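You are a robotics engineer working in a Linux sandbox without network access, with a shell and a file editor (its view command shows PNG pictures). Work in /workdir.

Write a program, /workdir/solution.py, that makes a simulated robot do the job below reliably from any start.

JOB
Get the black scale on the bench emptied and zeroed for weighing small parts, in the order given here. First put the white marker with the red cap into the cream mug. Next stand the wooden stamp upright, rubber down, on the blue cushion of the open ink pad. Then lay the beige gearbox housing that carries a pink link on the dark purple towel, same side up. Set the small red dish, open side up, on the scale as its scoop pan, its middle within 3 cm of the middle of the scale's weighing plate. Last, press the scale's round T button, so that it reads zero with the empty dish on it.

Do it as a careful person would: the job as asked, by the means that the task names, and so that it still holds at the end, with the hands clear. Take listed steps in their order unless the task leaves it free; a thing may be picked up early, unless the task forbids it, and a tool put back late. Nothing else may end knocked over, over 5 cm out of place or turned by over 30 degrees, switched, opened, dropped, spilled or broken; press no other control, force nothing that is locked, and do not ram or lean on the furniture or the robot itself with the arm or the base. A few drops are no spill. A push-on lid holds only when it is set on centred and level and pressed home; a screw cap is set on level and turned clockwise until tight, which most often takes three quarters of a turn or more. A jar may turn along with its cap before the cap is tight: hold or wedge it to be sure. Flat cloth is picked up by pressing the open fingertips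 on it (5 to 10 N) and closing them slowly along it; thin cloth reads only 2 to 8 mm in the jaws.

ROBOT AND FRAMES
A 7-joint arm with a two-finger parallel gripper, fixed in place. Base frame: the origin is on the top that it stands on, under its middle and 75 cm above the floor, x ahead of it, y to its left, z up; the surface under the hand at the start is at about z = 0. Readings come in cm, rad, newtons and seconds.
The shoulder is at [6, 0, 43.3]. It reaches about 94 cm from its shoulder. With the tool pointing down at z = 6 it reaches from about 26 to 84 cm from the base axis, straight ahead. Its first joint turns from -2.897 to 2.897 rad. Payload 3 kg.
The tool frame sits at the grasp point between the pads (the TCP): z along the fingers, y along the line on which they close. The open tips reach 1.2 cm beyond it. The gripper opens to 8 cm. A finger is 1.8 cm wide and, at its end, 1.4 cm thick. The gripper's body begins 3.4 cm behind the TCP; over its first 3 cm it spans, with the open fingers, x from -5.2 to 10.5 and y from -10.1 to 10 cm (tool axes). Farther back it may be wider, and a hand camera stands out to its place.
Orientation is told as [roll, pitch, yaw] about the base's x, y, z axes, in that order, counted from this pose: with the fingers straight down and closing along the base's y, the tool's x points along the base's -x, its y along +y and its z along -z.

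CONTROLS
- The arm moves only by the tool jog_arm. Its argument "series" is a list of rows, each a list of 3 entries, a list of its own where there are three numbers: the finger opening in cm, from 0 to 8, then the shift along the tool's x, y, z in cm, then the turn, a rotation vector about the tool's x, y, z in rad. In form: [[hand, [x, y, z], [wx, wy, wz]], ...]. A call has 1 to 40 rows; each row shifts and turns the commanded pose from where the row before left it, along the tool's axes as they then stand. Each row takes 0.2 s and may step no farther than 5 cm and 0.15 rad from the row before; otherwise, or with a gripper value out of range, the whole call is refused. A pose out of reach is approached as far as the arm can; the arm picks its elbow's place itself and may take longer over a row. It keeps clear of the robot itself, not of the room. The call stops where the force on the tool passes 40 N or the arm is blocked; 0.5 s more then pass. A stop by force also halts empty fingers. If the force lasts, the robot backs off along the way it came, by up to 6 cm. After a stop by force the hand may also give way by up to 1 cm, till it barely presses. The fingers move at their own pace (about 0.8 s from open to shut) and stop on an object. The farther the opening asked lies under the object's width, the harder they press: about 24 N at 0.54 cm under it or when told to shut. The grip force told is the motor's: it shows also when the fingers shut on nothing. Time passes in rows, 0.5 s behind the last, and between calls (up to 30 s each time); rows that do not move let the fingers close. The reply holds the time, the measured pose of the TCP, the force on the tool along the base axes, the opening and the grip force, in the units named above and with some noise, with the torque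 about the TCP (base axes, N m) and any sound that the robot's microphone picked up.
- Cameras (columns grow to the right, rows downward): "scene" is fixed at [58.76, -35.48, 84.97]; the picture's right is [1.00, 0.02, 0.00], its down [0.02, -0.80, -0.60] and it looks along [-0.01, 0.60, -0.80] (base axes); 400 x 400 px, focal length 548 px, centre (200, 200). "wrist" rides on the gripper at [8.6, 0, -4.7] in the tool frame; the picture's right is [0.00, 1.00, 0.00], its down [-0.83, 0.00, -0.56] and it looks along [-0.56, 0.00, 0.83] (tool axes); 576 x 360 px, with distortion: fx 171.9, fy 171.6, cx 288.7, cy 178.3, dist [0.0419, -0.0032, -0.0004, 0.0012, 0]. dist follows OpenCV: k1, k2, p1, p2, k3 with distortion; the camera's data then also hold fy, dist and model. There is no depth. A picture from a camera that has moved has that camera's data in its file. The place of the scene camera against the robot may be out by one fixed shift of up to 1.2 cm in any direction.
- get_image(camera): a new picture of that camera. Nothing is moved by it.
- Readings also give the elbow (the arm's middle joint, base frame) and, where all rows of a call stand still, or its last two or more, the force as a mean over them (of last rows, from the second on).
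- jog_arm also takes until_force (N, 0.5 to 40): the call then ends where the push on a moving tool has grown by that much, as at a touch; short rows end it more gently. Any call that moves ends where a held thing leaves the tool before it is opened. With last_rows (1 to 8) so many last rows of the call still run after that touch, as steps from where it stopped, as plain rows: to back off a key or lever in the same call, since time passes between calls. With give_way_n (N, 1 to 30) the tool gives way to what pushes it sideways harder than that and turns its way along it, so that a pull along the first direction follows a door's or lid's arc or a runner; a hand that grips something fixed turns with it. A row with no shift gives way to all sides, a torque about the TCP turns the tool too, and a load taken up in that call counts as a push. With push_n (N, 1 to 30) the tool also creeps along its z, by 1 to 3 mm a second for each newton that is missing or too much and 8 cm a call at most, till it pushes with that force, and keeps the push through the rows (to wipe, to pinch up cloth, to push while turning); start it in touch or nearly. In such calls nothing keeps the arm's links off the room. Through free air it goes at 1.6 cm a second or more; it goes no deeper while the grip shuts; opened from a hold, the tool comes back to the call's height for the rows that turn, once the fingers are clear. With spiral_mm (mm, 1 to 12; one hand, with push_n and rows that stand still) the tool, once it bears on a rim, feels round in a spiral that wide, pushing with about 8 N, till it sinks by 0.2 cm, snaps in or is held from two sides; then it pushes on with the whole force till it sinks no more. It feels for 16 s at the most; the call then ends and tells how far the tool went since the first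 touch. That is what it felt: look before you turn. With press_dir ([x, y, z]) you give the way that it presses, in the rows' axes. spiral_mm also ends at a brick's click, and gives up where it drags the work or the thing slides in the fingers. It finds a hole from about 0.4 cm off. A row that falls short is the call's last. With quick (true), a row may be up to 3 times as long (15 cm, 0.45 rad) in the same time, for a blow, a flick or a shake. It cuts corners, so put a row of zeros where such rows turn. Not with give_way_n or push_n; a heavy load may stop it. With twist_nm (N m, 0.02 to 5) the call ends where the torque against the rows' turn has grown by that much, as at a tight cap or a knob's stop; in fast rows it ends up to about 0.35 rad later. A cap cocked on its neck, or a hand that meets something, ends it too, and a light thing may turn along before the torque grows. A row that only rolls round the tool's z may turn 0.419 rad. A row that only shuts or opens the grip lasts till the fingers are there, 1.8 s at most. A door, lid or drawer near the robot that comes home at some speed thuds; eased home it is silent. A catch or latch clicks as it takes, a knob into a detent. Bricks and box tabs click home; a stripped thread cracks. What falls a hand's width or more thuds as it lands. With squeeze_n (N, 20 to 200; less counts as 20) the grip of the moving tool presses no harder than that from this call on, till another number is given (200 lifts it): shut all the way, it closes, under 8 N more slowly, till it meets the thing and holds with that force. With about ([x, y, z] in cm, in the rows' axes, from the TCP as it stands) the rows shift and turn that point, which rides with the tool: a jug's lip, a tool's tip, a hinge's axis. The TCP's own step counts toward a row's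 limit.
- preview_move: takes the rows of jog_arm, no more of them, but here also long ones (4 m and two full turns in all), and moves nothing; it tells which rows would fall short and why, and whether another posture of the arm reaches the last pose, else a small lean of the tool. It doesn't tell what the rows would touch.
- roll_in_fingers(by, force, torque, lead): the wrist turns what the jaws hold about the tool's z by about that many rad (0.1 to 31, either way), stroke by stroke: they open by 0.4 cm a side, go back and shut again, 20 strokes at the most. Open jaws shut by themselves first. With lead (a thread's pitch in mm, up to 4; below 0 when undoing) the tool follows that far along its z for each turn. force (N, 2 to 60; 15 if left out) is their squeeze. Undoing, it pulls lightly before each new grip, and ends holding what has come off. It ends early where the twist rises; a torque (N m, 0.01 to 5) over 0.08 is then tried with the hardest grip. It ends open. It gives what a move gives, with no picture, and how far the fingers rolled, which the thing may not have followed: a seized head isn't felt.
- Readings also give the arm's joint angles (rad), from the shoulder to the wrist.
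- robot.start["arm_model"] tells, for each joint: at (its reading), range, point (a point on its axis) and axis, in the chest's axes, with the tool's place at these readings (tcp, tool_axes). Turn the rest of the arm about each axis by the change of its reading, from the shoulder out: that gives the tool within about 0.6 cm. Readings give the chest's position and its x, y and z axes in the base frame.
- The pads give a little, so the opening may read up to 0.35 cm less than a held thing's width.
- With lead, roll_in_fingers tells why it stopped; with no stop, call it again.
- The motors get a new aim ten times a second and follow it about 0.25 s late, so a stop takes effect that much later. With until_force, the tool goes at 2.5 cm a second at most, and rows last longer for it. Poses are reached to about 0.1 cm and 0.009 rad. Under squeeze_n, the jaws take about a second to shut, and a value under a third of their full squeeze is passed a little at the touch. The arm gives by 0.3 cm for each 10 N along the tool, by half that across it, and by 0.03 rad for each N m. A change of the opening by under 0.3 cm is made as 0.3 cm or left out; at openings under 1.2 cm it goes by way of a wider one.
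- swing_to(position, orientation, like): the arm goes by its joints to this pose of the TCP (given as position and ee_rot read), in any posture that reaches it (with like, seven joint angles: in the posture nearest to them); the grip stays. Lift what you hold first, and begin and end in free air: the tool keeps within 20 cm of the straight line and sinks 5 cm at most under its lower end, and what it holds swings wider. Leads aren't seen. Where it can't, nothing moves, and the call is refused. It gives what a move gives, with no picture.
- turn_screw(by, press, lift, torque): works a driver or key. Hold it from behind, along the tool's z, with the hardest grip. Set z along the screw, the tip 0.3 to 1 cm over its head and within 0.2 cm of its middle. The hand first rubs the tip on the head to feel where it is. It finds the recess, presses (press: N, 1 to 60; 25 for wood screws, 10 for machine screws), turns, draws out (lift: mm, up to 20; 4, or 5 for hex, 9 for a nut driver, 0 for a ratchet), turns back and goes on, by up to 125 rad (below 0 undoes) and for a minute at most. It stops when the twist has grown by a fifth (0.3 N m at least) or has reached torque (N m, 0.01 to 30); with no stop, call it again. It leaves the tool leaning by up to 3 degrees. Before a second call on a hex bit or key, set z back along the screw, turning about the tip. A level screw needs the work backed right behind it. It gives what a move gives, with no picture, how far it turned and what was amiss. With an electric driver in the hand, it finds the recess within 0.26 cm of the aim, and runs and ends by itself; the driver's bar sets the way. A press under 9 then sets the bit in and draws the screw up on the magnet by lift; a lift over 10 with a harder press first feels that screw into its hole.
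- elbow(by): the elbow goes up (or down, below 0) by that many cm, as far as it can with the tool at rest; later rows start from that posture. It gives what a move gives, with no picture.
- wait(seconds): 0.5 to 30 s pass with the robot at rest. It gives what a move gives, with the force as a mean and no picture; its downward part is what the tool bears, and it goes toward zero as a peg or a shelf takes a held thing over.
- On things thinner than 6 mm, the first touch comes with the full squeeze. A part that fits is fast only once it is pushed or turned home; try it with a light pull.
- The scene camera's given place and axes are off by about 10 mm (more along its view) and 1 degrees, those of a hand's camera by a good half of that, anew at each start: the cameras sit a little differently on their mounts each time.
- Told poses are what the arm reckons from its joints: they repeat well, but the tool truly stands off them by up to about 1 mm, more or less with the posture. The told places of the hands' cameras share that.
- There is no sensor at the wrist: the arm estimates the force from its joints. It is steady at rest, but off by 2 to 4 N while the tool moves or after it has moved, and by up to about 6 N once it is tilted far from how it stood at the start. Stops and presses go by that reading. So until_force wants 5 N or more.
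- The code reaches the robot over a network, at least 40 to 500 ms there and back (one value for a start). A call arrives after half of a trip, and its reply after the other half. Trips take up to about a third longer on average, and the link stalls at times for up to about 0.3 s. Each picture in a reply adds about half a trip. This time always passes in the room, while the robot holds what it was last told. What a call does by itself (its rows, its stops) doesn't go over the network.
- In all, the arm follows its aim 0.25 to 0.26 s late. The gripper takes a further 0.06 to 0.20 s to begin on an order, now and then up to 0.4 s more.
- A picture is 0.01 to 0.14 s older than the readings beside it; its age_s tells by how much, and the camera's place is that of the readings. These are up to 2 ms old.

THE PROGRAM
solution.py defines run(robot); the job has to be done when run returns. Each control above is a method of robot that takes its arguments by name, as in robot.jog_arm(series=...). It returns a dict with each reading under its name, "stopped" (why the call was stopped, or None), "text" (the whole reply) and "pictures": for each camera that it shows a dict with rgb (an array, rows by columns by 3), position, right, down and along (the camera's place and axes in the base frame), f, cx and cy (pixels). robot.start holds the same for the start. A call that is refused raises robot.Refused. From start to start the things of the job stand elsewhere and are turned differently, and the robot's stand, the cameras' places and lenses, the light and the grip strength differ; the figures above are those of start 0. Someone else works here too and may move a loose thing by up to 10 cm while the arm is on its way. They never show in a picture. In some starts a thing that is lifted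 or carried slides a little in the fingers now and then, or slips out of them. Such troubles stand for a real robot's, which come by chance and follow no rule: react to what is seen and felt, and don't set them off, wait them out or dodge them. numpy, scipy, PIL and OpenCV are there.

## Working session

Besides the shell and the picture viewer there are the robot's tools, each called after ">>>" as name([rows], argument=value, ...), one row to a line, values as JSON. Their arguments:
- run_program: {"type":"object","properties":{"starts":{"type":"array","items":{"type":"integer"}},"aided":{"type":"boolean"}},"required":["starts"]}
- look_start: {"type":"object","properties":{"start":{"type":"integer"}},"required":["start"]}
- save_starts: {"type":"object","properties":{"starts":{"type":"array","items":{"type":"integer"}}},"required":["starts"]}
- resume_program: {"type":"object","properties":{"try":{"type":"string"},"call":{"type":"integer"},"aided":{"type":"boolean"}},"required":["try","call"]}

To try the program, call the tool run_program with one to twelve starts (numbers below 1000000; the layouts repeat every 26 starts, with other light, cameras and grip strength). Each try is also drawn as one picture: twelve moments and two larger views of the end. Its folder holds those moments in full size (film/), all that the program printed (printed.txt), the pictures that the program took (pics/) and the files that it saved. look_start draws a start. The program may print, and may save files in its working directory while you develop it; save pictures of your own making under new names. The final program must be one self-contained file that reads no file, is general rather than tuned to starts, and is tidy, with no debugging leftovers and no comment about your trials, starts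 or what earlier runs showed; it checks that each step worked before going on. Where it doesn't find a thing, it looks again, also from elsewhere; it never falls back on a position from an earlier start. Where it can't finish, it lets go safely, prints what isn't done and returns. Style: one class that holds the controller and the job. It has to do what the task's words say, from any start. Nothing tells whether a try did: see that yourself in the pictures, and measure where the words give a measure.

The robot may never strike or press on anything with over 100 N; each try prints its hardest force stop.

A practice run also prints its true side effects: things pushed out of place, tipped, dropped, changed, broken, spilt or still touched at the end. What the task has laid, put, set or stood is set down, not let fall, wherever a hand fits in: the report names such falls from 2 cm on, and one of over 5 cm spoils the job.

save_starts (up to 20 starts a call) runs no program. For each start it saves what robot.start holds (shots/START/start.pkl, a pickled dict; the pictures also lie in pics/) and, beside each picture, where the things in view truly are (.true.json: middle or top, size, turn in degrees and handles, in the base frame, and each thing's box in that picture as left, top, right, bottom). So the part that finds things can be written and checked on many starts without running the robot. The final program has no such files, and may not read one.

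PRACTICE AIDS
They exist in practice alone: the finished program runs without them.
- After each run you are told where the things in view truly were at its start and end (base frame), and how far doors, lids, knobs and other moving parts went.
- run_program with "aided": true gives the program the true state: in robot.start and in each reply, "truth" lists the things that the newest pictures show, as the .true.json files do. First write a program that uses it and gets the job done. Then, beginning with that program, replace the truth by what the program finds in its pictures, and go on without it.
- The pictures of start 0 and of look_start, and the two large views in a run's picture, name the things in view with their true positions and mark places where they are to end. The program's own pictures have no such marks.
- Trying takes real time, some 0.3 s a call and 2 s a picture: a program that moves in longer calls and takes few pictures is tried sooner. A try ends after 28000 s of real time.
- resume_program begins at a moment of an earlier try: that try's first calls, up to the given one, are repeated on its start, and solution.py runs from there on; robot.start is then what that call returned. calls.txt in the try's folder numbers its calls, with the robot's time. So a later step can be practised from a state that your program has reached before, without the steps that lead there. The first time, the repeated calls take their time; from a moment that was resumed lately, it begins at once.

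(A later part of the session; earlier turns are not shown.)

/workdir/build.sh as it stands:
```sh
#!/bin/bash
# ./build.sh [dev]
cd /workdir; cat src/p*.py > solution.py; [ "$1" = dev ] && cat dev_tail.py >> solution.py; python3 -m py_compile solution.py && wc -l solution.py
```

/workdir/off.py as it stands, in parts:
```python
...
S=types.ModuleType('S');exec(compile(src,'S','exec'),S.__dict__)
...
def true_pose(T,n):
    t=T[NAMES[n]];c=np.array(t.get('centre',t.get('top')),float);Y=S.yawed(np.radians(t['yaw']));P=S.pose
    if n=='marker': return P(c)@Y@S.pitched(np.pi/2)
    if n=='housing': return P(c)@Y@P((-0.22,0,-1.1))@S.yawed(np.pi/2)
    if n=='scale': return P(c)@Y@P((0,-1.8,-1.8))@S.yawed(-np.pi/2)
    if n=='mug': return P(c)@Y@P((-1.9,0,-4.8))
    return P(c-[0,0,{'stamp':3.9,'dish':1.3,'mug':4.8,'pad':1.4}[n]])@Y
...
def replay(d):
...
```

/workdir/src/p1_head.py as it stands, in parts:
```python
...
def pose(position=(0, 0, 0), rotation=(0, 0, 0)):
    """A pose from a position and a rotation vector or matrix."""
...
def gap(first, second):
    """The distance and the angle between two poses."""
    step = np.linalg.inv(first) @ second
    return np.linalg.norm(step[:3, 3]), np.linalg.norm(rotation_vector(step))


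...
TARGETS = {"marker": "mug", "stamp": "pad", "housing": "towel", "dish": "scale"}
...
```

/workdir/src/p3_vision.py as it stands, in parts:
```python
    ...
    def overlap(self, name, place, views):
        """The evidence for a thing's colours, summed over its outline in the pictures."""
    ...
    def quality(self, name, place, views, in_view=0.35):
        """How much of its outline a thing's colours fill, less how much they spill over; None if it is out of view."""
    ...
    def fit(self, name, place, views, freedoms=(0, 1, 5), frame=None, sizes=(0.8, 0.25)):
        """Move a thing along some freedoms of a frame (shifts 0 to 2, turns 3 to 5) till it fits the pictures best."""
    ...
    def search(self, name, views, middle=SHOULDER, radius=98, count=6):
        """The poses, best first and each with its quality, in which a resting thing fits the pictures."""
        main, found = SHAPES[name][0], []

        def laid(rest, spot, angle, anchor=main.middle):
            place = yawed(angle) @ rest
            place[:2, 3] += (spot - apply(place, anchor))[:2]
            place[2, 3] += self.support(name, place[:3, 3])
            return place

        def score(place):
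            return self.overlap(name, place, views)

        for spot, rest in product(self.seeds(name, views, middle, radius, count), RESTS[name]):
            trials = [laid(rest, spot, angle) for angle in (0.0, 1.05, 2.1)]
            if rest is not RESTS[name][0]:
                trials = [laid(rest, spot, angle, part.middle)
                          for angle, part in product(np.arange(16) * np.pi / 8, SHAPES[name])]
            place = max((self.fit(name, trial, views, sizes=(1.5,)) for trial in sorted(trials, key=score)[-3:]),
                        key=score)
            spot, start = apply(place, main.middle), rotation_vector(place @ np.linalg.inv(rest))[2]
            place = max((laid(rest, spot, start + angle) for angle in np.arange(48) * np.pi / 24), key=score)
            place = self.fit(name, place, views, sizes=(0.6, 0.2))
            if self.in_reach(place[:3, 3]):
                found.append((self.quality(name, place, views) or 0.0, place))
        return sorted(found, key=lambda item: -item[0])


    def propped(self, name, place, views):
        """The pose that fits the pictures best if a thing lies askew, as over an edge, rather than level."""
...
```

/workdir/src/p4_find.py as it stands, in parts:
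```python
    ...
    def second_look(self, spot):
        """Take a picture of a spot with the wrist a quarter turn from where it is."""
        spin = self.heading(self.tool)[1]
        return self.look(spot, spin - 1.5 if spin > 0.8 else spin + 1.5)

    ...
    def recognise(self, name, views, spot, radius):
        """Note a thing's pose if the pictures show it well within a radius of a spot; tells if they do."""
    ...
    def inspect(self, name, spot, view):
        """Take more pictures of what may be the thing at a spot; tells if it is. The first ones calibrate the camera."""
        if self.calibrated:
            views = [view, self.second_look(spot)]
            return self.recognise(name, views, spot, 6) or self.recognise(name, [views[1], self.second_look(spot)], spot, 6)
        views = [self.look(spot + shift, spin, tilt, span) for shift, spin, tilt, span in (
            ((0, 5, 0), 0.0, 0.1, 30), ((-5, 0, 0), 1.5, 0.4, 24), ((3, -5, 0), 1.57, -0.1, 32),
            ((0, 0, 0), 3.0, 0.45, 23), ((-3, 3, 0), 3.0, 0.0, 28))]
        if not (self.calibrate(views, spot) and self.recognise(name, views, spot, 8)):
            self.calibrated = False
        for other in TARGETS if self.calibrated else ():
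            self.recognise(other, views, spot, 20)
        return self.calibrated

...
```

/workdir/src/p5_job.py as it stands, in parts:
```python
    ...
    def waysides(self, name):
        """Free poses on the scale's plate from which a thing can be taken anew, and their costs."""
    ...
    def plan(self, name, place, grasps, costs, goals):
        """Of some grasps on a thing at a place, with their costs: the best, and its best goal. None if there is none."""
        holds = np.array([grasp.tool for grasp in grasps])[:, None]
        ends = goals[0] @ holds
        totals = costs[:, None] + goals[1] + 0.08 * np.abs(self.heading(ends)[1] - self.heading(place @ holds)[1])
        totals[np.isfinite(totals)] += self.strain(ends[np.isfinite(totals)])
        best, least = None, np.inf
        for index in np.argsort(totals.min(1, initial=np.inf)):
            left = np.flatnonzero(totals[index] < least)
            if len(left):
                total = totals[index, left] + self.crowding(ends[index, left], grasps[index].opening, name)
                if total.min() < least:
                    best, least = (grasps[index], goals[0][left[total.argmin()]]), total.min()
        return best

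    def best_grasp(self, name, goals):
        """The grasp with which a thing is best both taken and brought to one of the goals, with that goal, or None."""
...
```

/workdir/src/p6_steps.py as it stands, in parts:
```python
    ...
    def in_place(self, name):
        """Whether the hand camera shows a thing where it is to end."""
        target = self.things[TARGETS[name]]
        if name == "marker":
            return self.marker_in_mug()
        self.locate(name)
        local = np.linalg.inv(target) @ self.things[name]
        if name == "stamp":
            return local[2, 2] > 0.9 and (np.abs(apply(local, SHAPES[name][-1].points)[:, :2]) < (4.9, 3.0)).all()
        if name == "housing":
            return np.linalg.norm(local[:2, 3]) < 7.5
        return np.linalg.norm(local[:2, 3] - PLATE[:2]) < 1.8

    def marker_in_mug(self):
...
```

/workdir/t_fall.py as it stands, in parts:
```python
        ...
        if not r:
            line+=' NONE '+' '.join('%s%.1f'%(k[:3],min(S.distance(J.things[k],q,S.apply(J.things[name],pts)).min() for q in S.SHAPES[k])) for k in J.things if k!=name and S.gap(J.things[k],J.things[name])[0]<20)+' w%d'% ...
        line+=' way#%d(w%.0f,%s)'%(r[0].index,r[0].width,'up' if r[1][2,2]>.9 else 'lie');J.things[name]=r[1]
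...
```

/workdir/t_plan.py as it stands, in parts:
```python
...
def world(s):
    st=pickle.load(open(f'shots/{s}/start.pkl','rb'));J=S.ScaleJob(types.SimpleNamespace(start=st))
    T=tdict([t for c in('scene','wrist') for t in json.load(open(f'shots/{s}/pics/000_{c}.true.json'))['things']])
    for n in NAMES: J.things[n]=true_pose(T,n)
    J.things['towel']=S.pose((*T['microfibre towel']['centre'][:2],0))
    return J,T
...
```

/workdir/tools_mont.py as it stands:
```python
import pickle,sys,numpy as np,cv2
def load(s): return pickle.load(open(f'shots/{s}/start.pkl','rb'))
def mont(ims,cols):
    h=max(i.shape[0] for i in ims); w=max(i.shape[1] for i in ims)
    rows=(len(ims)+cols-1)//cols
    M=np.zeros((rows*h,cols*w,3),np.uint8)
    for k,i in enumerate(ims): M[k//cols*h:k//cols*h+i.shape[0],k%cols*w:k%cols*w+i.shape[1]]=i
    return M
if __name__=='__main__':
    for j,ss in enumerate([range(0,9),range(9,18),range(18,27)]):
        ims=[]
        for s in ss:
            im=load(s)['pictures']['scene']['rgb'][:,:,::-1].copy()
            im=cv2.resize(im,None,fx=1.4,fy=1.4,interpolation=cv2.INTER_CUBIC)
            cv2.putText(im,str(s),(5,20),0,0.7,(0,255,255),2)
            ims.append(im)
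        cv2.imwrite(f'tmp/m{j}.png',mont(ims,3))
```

View /workdir/runs/011_start12/film.png

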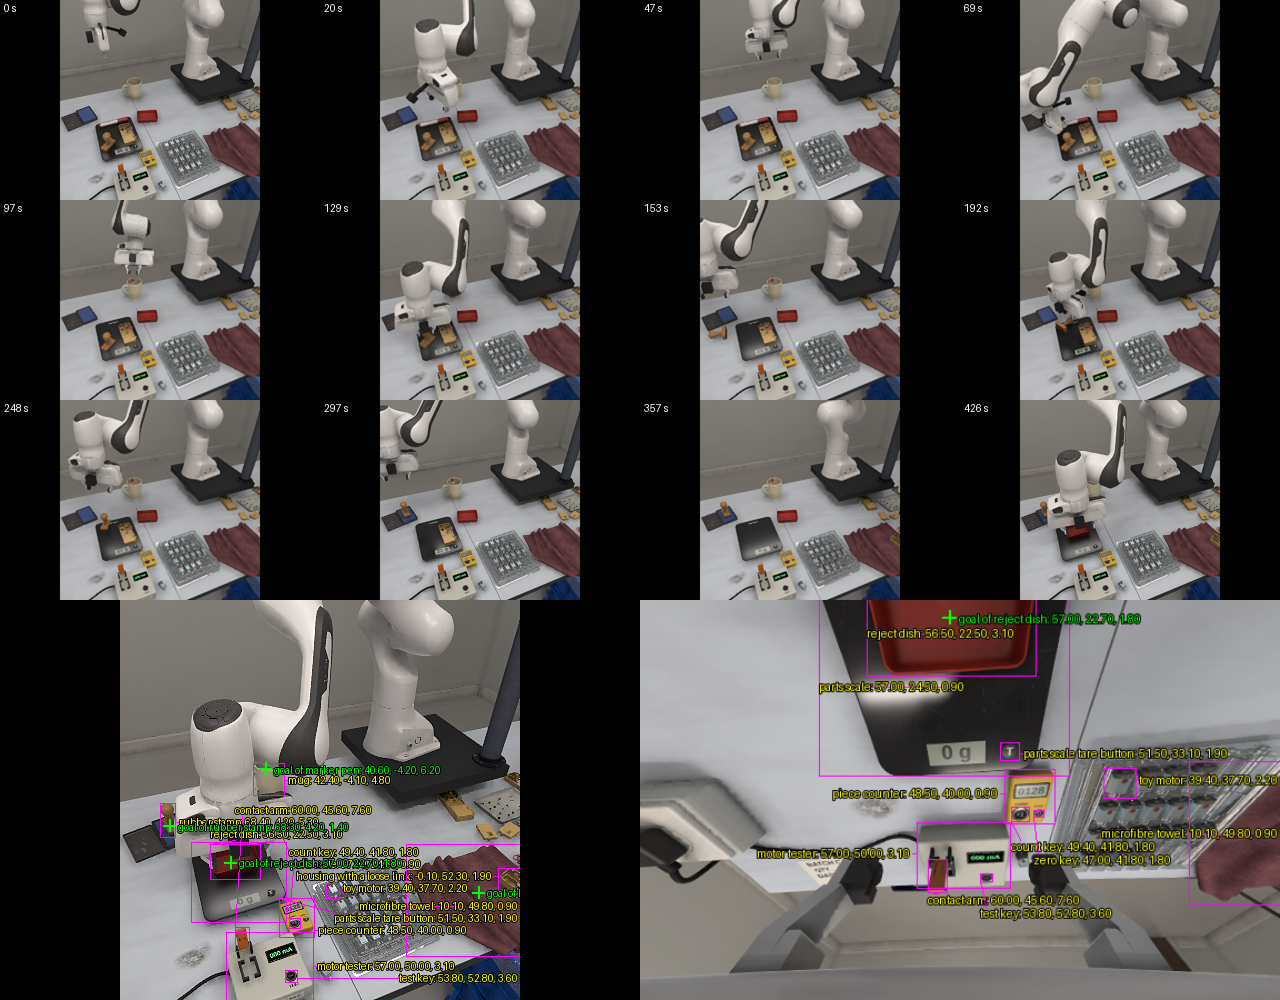

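```bash
cd /workdir; cat show.py; for s in 12 14; do echo == $s; grep -v "^   #" runs/011_start$s/trace.txt | grep -v "^lower\|<- lower\|^recognise\|^still_there\|^others_moved\|^check_load" | tr '\n' ';' | cut -c1-5200; echo; done
```

```text
"show.py rundir pic pic ... : overlay the program's belief"
from off import *
o,J,view,truth=replay(sys.argv[1]);ims=[]
for k in map(int,sys.argv[2:]):
    v=view(k);th=[(n,p) for n,p in J.things.items() if n!=J.held]+([(J.held,J.tool@J.in_hand)] if J.held else [])
    im=draw(J,v,th,0.5 if v.camera=='wrist' else 0.45)
    im=cv2.copyMakeBorder(im,0,360-im.shape[0],0,576-im.shape[1],0)
    cv2.putText(im,'%d %s'%(k,o['log'][k]['tag'][-50:]),(3,14),0,0.45,(0,255,255),1);ims.append(im)
cv2.imwrite('tmp/a.png',mont(ims,2))
== 12
locate scale;   pic 0 scene #1;faults [('drop', 'stamp', 0.5), ('shift', 'housing', 'towel', -7, 5, 0.0)];   pic 1 wrist #3;   pic 2 wrist #5;   pic 3 wrist #7;   pic 4 wrist #9;   pic 5 wrist #11;   pic 6 wrist #16;calibrate; <- calibrate True; <- recognise scale True [56.79, 24.21, 0.0]; <- recognise marker True [56.87, 16.07, 2.73]; <- recognise stamp True [61.7, 28.87, 1.8]; <- recognise housing True [52.95, 25.4, 1.8]; <- recognise dish True [40.56, 16.62, 0.0]; <- locate scale None [56.79, 24.21, 0.0];locate mug;   pic 7 scene #17;   pic 8 wrist #19;   pic 9 wrist #21; <- recognise mug True [40.42, -4.19, 0.0]; <- locate mug None [40.42, -4.19, 0.0];locate pad;   pic 10 scene #22;   pic 11 wrist #24;   pic 12 wrist #26; <- recognise pad True [68.19, 4.15, 0.0]; <- locate pad None [68.19, 4.15, 0.0];best_grasp marker; <- best_grasp (27, 3.4);pick marker;   pic 13 wrist #28; <- still_there marker True [56.87, 16.07, 2.73]; <- others_moved False;   pic 14 wrist #30; <- still_there marker True [56.99, 16.08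, 2.73]; <- others_moved False;   pic 15 wrist #35;put marker mug;   pic 16 wrist #39; <- check_load False; <- still_there mug True [40.42, -4.19, 0.0];set_down 1.5;let_go;in_place marker;   pic 17 wrist #47;   pic 18 wrist #49; <- in_place True;best_grasp stamp; <- best_grasp (48, 5.5);pick stamp;   pic 19 wrist #51; <- still_there stamp True [61.73, 28.9, 1.8]; <- others_moved False;   pic 20 wrist #53; <- still_there stamp True [61.71, 28.9, 1.8]; <- others_moved False;   pic 21 wrist #58;put stamp pad;FAULT ('drop', 'stamp', 0.5); <- put RAISED the stamp slipped out of the fingers;let_go;locate stamp;   pic 22 wrist #70;   pic 23 wrist #72; <- recognise stamp True [69.36, 16.85, 1.6]; <- locate stamp None [69.36, 16.85, 1.6];best_grasp stamp; <- best_grasp None;best_grasp stamp; <- best_grasp (303, 5.5);pick stamp;   pic 24 wrist #74; <- still_there stamp True [69.36, 16.85, 1.6]; <- others_moved False;   pic 25 wrist #76; <- still_there stamp True [69.32, 16.97, 1.6]; <- recognise pad False [68.19, 4.15, 0.0]; <- others_moved False;   pic 26 wrist #81;put stamp scale;   pic 27 wrist #85; <- check_load False; <- still_there scale True [56.79, 24.21, 0.0];set_down 1.5;let_go;locate stamp;   pic 28 wrist #93;   pic 29 wrist #95; <- recognise stamp True [63.73, 18.49, 3.4]; <- locate stamp None [63.73, 18.49, 3.4];best_grasp stamp; <- best_grasp None;best_grasp stamp; <- best_grasp (301, 5.5);pick stamp;   pic 30 wrist #97; <- still_there stamp True [63.73, 18.48, 3.4]; <- others_moved False;   pic 31 wrist #99; <- still_there stamp True [63.68, 18.47, 3.4]; <- others_moved False;   pic 32 wrist #104;put stamp scale;   pic 33 wrist #108; <- check_load False; <- still_there scale True [56.79, 24.21, 0.0];set_down 1.5;let_go;locate stamp;   pic 34 wrist #116;   pic 35 wrist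 #118; <- recognise stamp True [60.76, 16.71, 1.8]; <- locate stamp None [60.76, 16.71, 1.8];best_grasp stamp; <- best_grasp (257, 5.5);pick stamp;   pic 36 wrist #120; <- still_there stamp True [60.64, 16.71, 1.8]; <- others_moved False;   pic 37 wrist #122; <- still_there stamp True [60.5, 16.77, 1.8]; <- others_moved False;   pic 38 wrist #127;put stamp pad;   pic 39 wrist #131; <- check_load False; <- still_there pad True [68.19, 4.15, 0.0];set_down 1.5;let_go;in_place stamp;locate stamp;   pic 40 wrist #140;   pic 41 wrist #142; <- recognise stamp True [68.3, 4.28, 1.4]; <- locate stamp None [68.3, 4.28, 1.4]; <- in_place True;locate towel;   pic 42 scene #143;   pic 43 wrist #148;   pic 44 wrist #150; <- recognise towel True [11.41, 48.31, 0.0]; <- locate towel None [11.41, 48.31, 0.0];FAULT ('shift', 'housing', 'towel', -7, 5, 0.0);best_grasp housing; <- best_grasp (1, 8.0);pick housing;   pic 45 wrist #152; <- still_there housing True [52.98, 25.37, 1.8]; <- others_moved False;   pic 46 wrist #154; <- still_there housing True [52.95, 25.45, 1.8]; <- others_moved False;   pic 47 wrist #159;put housing towel;   pic 48 wrist #163; <- check_load False; <- still_there towel True [4.41, 53.31, 0.0];set_down 2.8;let_go;in_place housing;locate housing;   pic 49 wrist #171;   pic 50 wrist #173; <- recognise housing True [0.16, 52.41, 0.5]; <- locate housing None [0.16, 52.41, 0.5]; <- in_place True;best_grasp dish; <- best_grasp (0, 8.0);pick dish;   pic 51 wrist #175; <- still_there dish True [40.68, 16.57, 0.0]; <- others_moved False;   pic 52 wrist #177; <- still_there dish True [40.82, 16.59, 0.0]; <- others_moved False;   pic 53 wrist #182;put dish scale;   pic 54 wrist #186; <- check_load False; <- still_there scale True [56.79, 24.21, 0.0];set_down 1.5;let_go;in_place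 dish;locate dish;   pic 55 wrist #198;   pic 56 wrist #200; <- recognise dish True [56.52, 22.35, 1.8]; <- locate dish None [56.52, 22.35, 1.8]; <- in_place True;press_button 7.0;   pic 57 wrist #202; <- still_there scale True [56.79, 24.21, 0.0];reads_zero;   pic 58 wrist #209; <- reads_zero True;cpu 61 rss 360;

== 14
locate scale;   pic 0 scene #1;faults [('drop', 'dish', 0.7), ('shift', 'stamp', 'pad', -6, -5, 0.3)];   pic 1 wrist #3;   pic 2 wrist #5;   pic 3 wrist #7;   pic 4 wrist #9;   pic 5 wrist #11;   pic 6 wrist #13;calibrate; <- calibrate True; <- recognise scale True [66.79, 24.42, 0.0]; <- recognise marker True [66.96, 16.14, 2.73]; <- recognise stamp True [69.18, 27.47, 1.8]; <- recognise housing True [61.02, 26.61, 1.8]; <- recognise dish True [45.83, 22.36, 0.0]; <- locate scale None [66.79, 24.42, 0.0];locate mug;   pic 7 scene #14;   pic 8 wrist #16;   pic 9 wrist #18; <- recognise mug True [31.44, -8.23, 0.0]; <- locate mug None [31.44, -8.23, 0.0];locate pad;   pic 10 scene #19;   pic 11 wrist #21;   pic 12 wrist #23; <- recognise pad True [88.85, 2.44, 0.0]; <- locate pad None [88.85, 2.44, 0.0];best_grasp marker; <- best_grasp (55, 3.4);pick marker;   pic 13 wrist #25; <- still_there marker True [66.95, 16.15, 2.73]; <- others_moved False;   pic 14 wrist #27; <- still_there marker True [66.95, 16.15, 2.73]; <- others_moved False;   pic 15 wrist #32;put marker mug;   pic 16 wrist #36; <- check_load False; <- still_there mug True [31.44, -8.23, 0.0];set_down 1.5;let_go;in_place marker;   pic 17 wrist #47;   pic 18 wrist #49; <- in_place True;FAULT ('shift', 'stamp', 'pad', -6, -5, 0.3);best_grasp stamp; <- best_grasp (48, 5.5);pick stamp;   pic 19 wrist #51; <- still_there stamp True [69.11, 27.41, 1.8]; <- others_moved False;   pic 20 wrist #53; <-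 still_there stamp True [68.99, 27.41, 1.8]; <- others_moved False;   pic 21 wrist #58;put stamp pad;   pic 22 wrist #62; <- check_load False; <- still_there pad False [82.85, -2.56, 0.0];   pic 23 wrist #64; <- still_there pad False [82.85, -2.56, 0.0]; <- put RAISED the pad is not where it was;locate pad;   pic 24 wrist #67;   pic 25 wrist #69; <- recognise pad True [89.0, 2.44, 0.0]; <- locate pad None [89.0, 2.44, 0.0];put stamp pad;put_back;set_down 2.0;let_go; <- put RAISED the stamp can't be brought to its place as it is held;locate stamp;   pic 26 wrist #79;   pic 27 wrist #81; <- recognise stamp True [69.31, 27.38, 1.8]; <- locate stamp None [69.31, 27.38, 1.8];best_grasp stamp; <- best_grasp (245, 5.5);pick stamp;   pic 28 wrist #83; <- still_there stamp True [69.24, 27.37, 1.8]; <- others_moved False;   pic 29 wrist #85; <- still_there stamp True [69.28, 27.37, 1.8]; <- others_moved False;   pic 30 wrist #90;put stamp pad;   pic 31 wrist #94; <- check_load False; <- still_there pad True [89.0, 2.44, 0.0];set_down 1.5;let_go;in_place stamp;locate stamp;   pic 32 wrist #102;   pic 33 wrist #104; <- recognise stamp True [89.07, 2.47, 1.4]; <- locate stamp None [89.07, 2.47, 1.4]; <- in_place True;locate towel;   pic 34 scene #105;   pic 35 wrist #110;   pic 36 wrist #112; <- recognise towel True [20.96, 48.48, 0.0]; <- locate towel None [20.96, 48.48, 0.0];best_grasp housing; <- best_grasp (1, 8.0);pick housing;   pic 37 wrist #114; <- still_there housing True [61.04, 26.52, 1.8]; <- others_moved False;   pic 38 wrist #116; <- still_there housing True [60.99, 26.49, 1.8]; <- others_moved False;   pic 39 wrist #121;put housing towel;   pic 40 wrist #125; <- check_load True; <- still_there towel True [20.96, 48.48, 0.0];   pic 41 wrist #127; <- check_load False; <-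 still_there towel True [20.96, 48.48, 0.0];set_down 2.8;let_go;in_place housing;locate housing;   pic 42 wrist #135;   pic 43 wrist #137; <- recognise housing True [15.8, 48.72, 0.5]; <- locate housing None [15.8, 48.72, 0.5]; <- in_place True;best_grasp dish; <- best_grasp (0, 8.0);pick dish;   pic 44 wrist #139; <- still_there dish True [45.99, 22.23, 0.0]; <- others_moved False;   pic 45 wrist #141; <- still_there dish False [45.99, 22.23, 0.0]; <- pick RAISED the dish or a thing beside it was moved;locate dish;   pic 46 wrist #147;   pic 47 wrist #149; <- recognise dish True [37.16, 25.54, 0.0]; <- locate dish None [37.16, 25.54, 0.0];best_grasp dish; <- best_grasp (5, 8.0);pick dish;   pic 48 wrist #151; <- still_there dish True [37.23, 25.49, 0.0]; <- others_moved False;   pic 49 wrist #153; <- still_there dish True [37.37, 25.4, 0.0]; <- others_moved False;   pic 50 wrist #158;put dish scale;FAULT ('drop', 'dish', 0.7); <- put RAISED the dish slipped out of the fingers;let_go;locate dish;   pic 51 wrist #170;   pic 52 wrist #172; <- recognise dish True [56.0, 26.03, 0.0]; <- locate dish None [56.0, 26.03, 0.0];best_grasp dish; <- best_grasp (5, 8.0);pick dish;   pic 53 wrist #174; <- still_there dish True [55.95, 25.85, 0.0]; <- others_moved False;   pic 54 wrist #176; <- still_there dish True [55.41, 25.8, 0.0]; <- others_moved False;   pic 55 wrist #181;put dish scale;   pic 56 wrist #185; <- check_load False; <- still_there scale True [66.79, 24.42, 0.0];set_down 1.5;let_go;in_place dish;locate dish;   pic 57 wrist #194;   pic 58 wrist #196; <- recognise dish True [67.6, 22.61, 1.8]; <- locate dish None [67.6, 22.61, 1.8]; <- in_place True;press_button 7.0;   pic 59 wrist #198; <- still_there scale True [66.79, 24.42, 0.0];reads_zero;   pic 60 wrist #205; <- reads_zero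 True;cpu 54 rss 360;
```

```bash
cd /workdir && cat > /tmp/t16.py <<'E'
import sys; sys.path.insert(0,'/workdir')
from off import *
R={}
for d in sys.argv[1:]:
    o,J,view,truth=replay(d)
    for k,l in enumerate(o['log']):
        if l['tag'] in ['put:'+n for n in S.TARGETS] or l['tag'].startswith('press_button'):
            v=view(k);n=S.TARGETS.get(l['tag'][4:],'scale');P=J.things[n]
            t=true_pose(truth(k),n) if n!='towel' else S.pose((*truth(k)['microfibre towel']['centre'][:2],0))
            if S.gap(P,t)[0]>3 or (n=='pad' and S.gap(J.tool,P)[0]>14): continue
            def test(P):
                q=J.quality(n,P,[v],in_view=0.02) or 0;new=J.fit(n,P,[v],(0,1),sizes=(1.5,.4));a,b=J.overlap(n,P,[v]),J.overlap(n,new,[v])
                return q,S.gap(P,new)[0],(b-a)/max(abs(b),1)
            row=list(test(P))
            for s in (2,4,8):
                r=np.array([test(S.pose((s*np.cos(a),s*np.sin(a),0))@P) for a in np.arange(6)*1.047])
                row+=[(r[:,0]>.55).sum(),np.sort(r[r[:,0]>.55,2])[0] if (r[:,0]>.55).any() else 1]
            R.setdefault(n+l['tag'][:2],[]).append(row)
for n,r in R.items(): print(n,'q gap gain | (passed, least gain) at 2,4,8');print(np.array(r).T)
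E
(python3 /tmp/t16.py runs/011_start{2,12,13,14,16,18} > /tmp/f1.txt & python3 /tmp/t16.py runs/010_start{1,3,5,9,11} > /tmp/f2.txt; wait); pr -m -t -w 130 /tmp/f1.txt /tmp/f2.txt
```

```text
mugpu q gap gain | (passed, least gain) at 2,4,8		 mugpu q gap gain | (passed, least gain) at 2,4,8
[[0.97 0.95 1.	 0.93 0.99 0.	0.91]				 [[0.	0.84 0.91 0.   0.9  0.97 0.   0.92]
 [0.1  0.09 0.06 0.11 0.04 0.32 0.02]				  [0.1	0.33 0.13 0.07 0.09 0.17 0.04 0.17]
 [0.01 0.01 0.01 0.02 0.   0.2	0.  ]				  [0.66 0.05 0.02 0.03 0.   0.01 0.02 0.01]
 [1.   0.   1.	 0.   0.   0.	0.  ]				  [0.	0.   0.	  0.   0.   0.	 0.   0.  ]
 [0.3  1.   0.38 1.   1.   1.	1.  ]				  [1.	1.   1.	  1.   1.   1.	 1.   1.  ]
 [0.   0.   0.	 0.   0.   0.	0.  ]				  [0.	0.   0.	  0.   0.   0.	 0.   0.  ]
 [1.   1.   1.	 1.   1.   1.	1.  ]				  [1.	1.   1.	  1.   1.   1.	 1.   1.  ]
 [0.   0.   0.	 0.   0.   0.	0.  ]				  [0.	0.   0.	  0.   0.   0.	 0.   0.  ]
 [1.   1.   1.	 1.   1.   1.	1.  ]]				  [1.	1.   1.	  1.   1.   1.	 1.   1.  ]]
padpu q gap gain | (passed, least gain) at 2,4,8		 padpu q gap gain | (passed, least gain) at 2,4,8
[[1.   1.   0.97 1.   0.99 1.  ]				 [[1.	0.98 1.	  0.99 0.93]
 [0.21 0.14 0.24 0.14 0.15 0.09]				  [0.2	0.24 0.13 0.14 0.34]
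 [0.09 0.02 0.06 0.04 0.03 0.01]				  [0.04 0.08 0.01 0.02 0.25]
 [0.   0.   1.	 1.   0.   0.  ]				  [2.	0.   0.	  0.   0.  ]
 [1.   1.   0.68 0.57 1.   1.  ]				  [0.64 1.   1.	  1.   1.  ]
 [0.   0.   0.	 0.   0.   0.  ]				  [0.	0.   0.	  0.   0.  ]
 [1.   1.   1.	 1.   1.   1.  ]				  [1.	1.   1.	  1.   1.  ]
 [0.   0.   0.	 0.   0.   0.  ]				  [0.	0.   0.	  0.   0.  ]
 [1.   1.   1.	 1.   1.   1.  ]]				  [1.	1.   1.	  1.   1.  ]]
towelpu q gap gain | (passed, least gain) at 2,4,8		 towelpu q gap gain | (passed, least gain) at 2,4,8
[[1.   1.   1.	 1.   1.   1.  ]				 [[1.	0.97 1.	  0.98 1.  ]
 [4.38 4.21 3.72 4.17 4.27 3.52]				  [3.66 0.93 0.31 0.94 6.04]
 [0.15 0.15 0.1	 0.16 0.12 0.12]				  [0.13 0.03 0.01 0.04 0.22]
 [6.   6.   6.	 6.   6.   6.  ]				  [6.	6.   6.	  6.   6.  ]
 [0.03 0.03 0.02 0.03 0.02 0.01]				  [0.02 0.04 0.08 0.04 0.07]
 [6.   6.   6.	 6.   6.   6.  ]				  [6.	6.   6.	  6.   6.  ]
 [0.04 0.04 0.02 0.06 0.03 0.03]				  [0.05 0.13 0.18 0.17 0.06]
 [6.   6.   6.	 6.   6.   6.  ]				  [6.	6.   6.	  6.   6.  ]
 [0.11 0.14 0.13 0.14 0.1  0.11]]				  [0.14 0.29 0.32 0.3  0.17]]
scalepu q gap gain | (passed, least gain) at 2,4,8		 scalepu q gap gain | (passed, least gain) at 2,4,8
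[[0.8  0.78 0.9	 0.72 0.73 0.89]				 [[0.73 0.81 0.85 0.75 0.76]
 [0.09 0.43 0.11 0.07 0.14 0.11]				  [0.13 0.29 0.14 0.08 0.44]
 [0.   0.11 0.	 0.01 0.03 0.01]				  [0.02 0.05 0.03 0.02 0.11]
 [1.   0.   1.	 0.   0.   0.  ]				  [0.	0.   1.	  0.   1.  ]
 [0.36 1.   0.38 1.   1.   1.  ]				  [1.	1.   0.75 1.   0.62]
 [0.   0.   0.	 0.   0.   0.  ]				  [0.	0.   0.	  0.   1.  ]
 [1.   1.   1.	 1.   1.   1.  ]				  [1.	1.   1.	  1.   0.1 ]
 [0.   0.   0.	 0.   0.   0.  ]				  [0.	0.   0.	  0.   1.  ]
 [1.   1.   1.	 1.   1.   1.  ]]				  [1.	1.   1.	  1.   0.09]]
scalepr q gap gain | (passed, least gain) at 2,4,8		 scalepr q gap gain | (passed, least gain) at 2,4,8
[[0.9  0.88 0.92 0.88 0.9  0.93]				 [[0.89 0.9  0.92 0.91 0.86]
 [1.96 1.79 1.82 1.87 0.05 0.03]				  [0.	0.06 1.81 2.91 0.15]
 [0.01 0.01 0.01 0.02 0.   0.  ]				  [0.	0.   0.01 0.05 0.01]
 [1.   0.   1.	 1.   0.   1.  ]				  [0.	0.   0.	  2.   0.  ]
 [0.3  1.   0.29 0.49 1.   0.27]				  [1.	1.   1.	  0.29 1.  ]
 [1.   1.   0.	 1.   0.   0.  ]				  [0.	0.   1.	  0.   0.  ]
 [0.83 0.95 1.	 0.67 1.   1.  ]				  [1.	1.   0.94 1.   1.  ]
 [0.   0.   0.	 0.   0.   0.  ]				  [0.	0.   0.	  0.   0.  ]
 [1.   1.   1.	 1.   1.   1.  ]]				  [1.	1.   1.	  1.   1.  ]]
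```

```bash
cd /workdir && python3 - <<'E'
p='t_fall.py';s=open(p).read()
s=s.replace("+' w%d'%len(J.waysides(name)[0]);break","+' w%d'%len(J.waysides(name)[0])+' pickable:%s'%(J.best_grasp(name,(P[None],np.zeros(1))) is not None);break")
open(p,'w').write(s)
E
(python3 t_fall.py marker 3 70 > /tmp/f1.txt & python3 t_fall.py marker 2 70 > /tmp/f2.txt; wait); grep -v ": goal" /tmp/f1.txt | cut -c1-110; grep -v ": goal" /tmp/f2.txt | cut -c1-110
```

```text
 5 r44 z0.9: way#99(w2,lie) way#86(w2,lie) way#86(w2,lie) way#86(w2,lie) 8s
12 r42 z0.9: NONE hou6.4 dis0.7 mug9.5 sca0.5 w5 pickable:False 1s
22 r72 z0.9: NONE mug1.0 pad3.7 w2 pickable:False 1s
22 r70 z0.9: NONE sta12.7 hou6.8 mug7.0 pad5.5 sca0.9 w2 pickable:False 1s
 1 r57 z0.9: NONE sta9.0 hou6.2 mug0.6 pad4.4 sca0.1 w2 pickable:False 2s
65 70
 5 r40 z0.9: NONE sta11.8 hou6.5 dis3.2 mug4.1 sca0.6 w2 pickable:False 1s
12 r37 z0.9: NONE dis9.3 mug1.9 w5 pickable:False 1s
 8 r59 z0.9: NONE mug0.4 w2 pickable:False 1s
 5 r38 z0.9: NONE mug0.3 w2 pickable:False 1s
17 r54 z0.9: NONE sta13.7 hou6.8 mug4.7 sca0.8 w2 pickable:True 2s
65 70
```

```bash
cd /workdir && python3 - <<'E'
def sub(p,old,new):
    s=open(p).read();assert s.count(old)==1,(p,old,s.count(old));open(p,'w').write(s.replace(old,new))
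sub('src/p6_steps.py',"""        if name == "housing":
            return np.linalg.norm(local[:2, 3]) < 7.5
""","""        if name == "housing":
            self.recognise("towel", self.sightings[name], target[:3, 3], 14)
            return np.linalg.norm((self.things[name] - self.things["towel"])[:2, 3]) < 7.5
""")
sub('src/p4_find.py','''        """Take more pictures of what may be the thing at a spot; tells if it is. The first ones calibrate the camera."""
        if self.calibrated:
            views = [view, self.second_look(spot)]
            return self.recognise(name, views, spot, 6) or self.recognise(name, [views[1], self.second_look(spot)], spot, 6)
''','''        """Whether more pictures confirm the thing at a spot. The first ones also calibrate the camera."""
        if self.calibrated:
            second = self.second_look(spot)
            return (self.recognise(name, [view, second], spot, 6)
                    or self.recognise(name, [second, self.second_look(spot)], spot, 6))
''')
sub('src/p3_vision.py','''key=lambda item: -item[0])


''','''key=lambda item: -item[0])

''')
E
./build.sh; awk 'length>120{print FILENAME": "FNR": "length}' src/*.py
cat > /tmp/t17.py <<'E'
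import sys; sys.path.insert(0,'/workdir')
from off import *
for d in sys.argv[1:]:
    o,J,view,truth=replay(d)
    ks=[k for k,l in enumerate(o['log']) if l['tag'].startswith('in_place:housing')]
    if not ks: continue
    V=[view(k) for k in ks[-2:]];old=J.things['towel'];T=truth(ks[-1])
    print(d,J.recognise('towel',V,old[:3,3],14),old[:2,3],J.things['towel'][:2,3],T['microfibre towel']['centre'][:2],'%.1f'%np.linalg.norm(J.things['towel'][:2,3]-true_pose(T,'housing')[:2,3]))
E
python3 /tmp/t17.py runs/011_start* runs/010_start*
```

```text
1169 solution.py
src/p5_job.py: 96: 121
runs/011_start12 True [ 4.41 53.31] [11.3  48.52] [10.1, 49.8] 11.8
runs/011_start13 True [30.99 48.6 ] [30.8  48.59] [30.1, 49.8] 4.7
runs/011_start14 True [20.96 48.48] [20.79 48.59] [20.1, 49.8] 4.9
runs/011_start16 True [30.79 48.56] [31.01 48.57] [30.1, 49.8] 5.3
runs/011_start18 True [20.86 48.49] [21.   48.48] [20.1, 49.9] 5.0
runs/011_start2 True [20.66 48.58] [20.9  48.54] [20.1, 49.8] 5.2
runs/010_start1 True [11.03 48.5 ] [10.88 48.61] [10.1, 49.8] 5.0
runs/010_start11 True [25.84 48.64] [25.7  48.65] [25.1, 49.8] 4.7
runs/010_start3 True [21.2  48.48] [20.82 48.71] [20.1, 49.8] 4.7
runs/010_start5 True [11.79 48.59] [11.77 48.52] [10.1, 49.8] 4.0
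runs/010_start9 True [21.31 48.41] [21.24 46.27] [19.5, 47.8] 3.9
```

```bash
cd /workdir && python3 - <<'E'
def sub(p,old,new):
    s=open(p).read();assert s.count(old)==1,(p,old,s.count(old));open(p,'w').write(s.replace(old,new))
sub('src/p5_job.py','''"""Of some grasps on a thing at a place, with their costs: the best, and its best goal. None if there is none."""''','''"""Of some grasps on a thing at a place, with their costs: the best and its best goal, or None."""''')
E
./build.sh dev && python3 mkfault.py "{19:[('drop','housing',0.5)],20:[('drop','stamp',0.9),('shift','housing','towel',6,-5,0.0)],22:[('drop','stamp',0.7),('drop','dish',0.3)],23:[('drop','marker',0.97),('drop','housing',0.62)],24:[('drop','marker',0.1),('drop','dish',0.9)],15:[('drop','stamp',0.97),('drop','housing',0.1)]}" && python3 -m py_compile solution.py
```

```text
1216 solution.py
```

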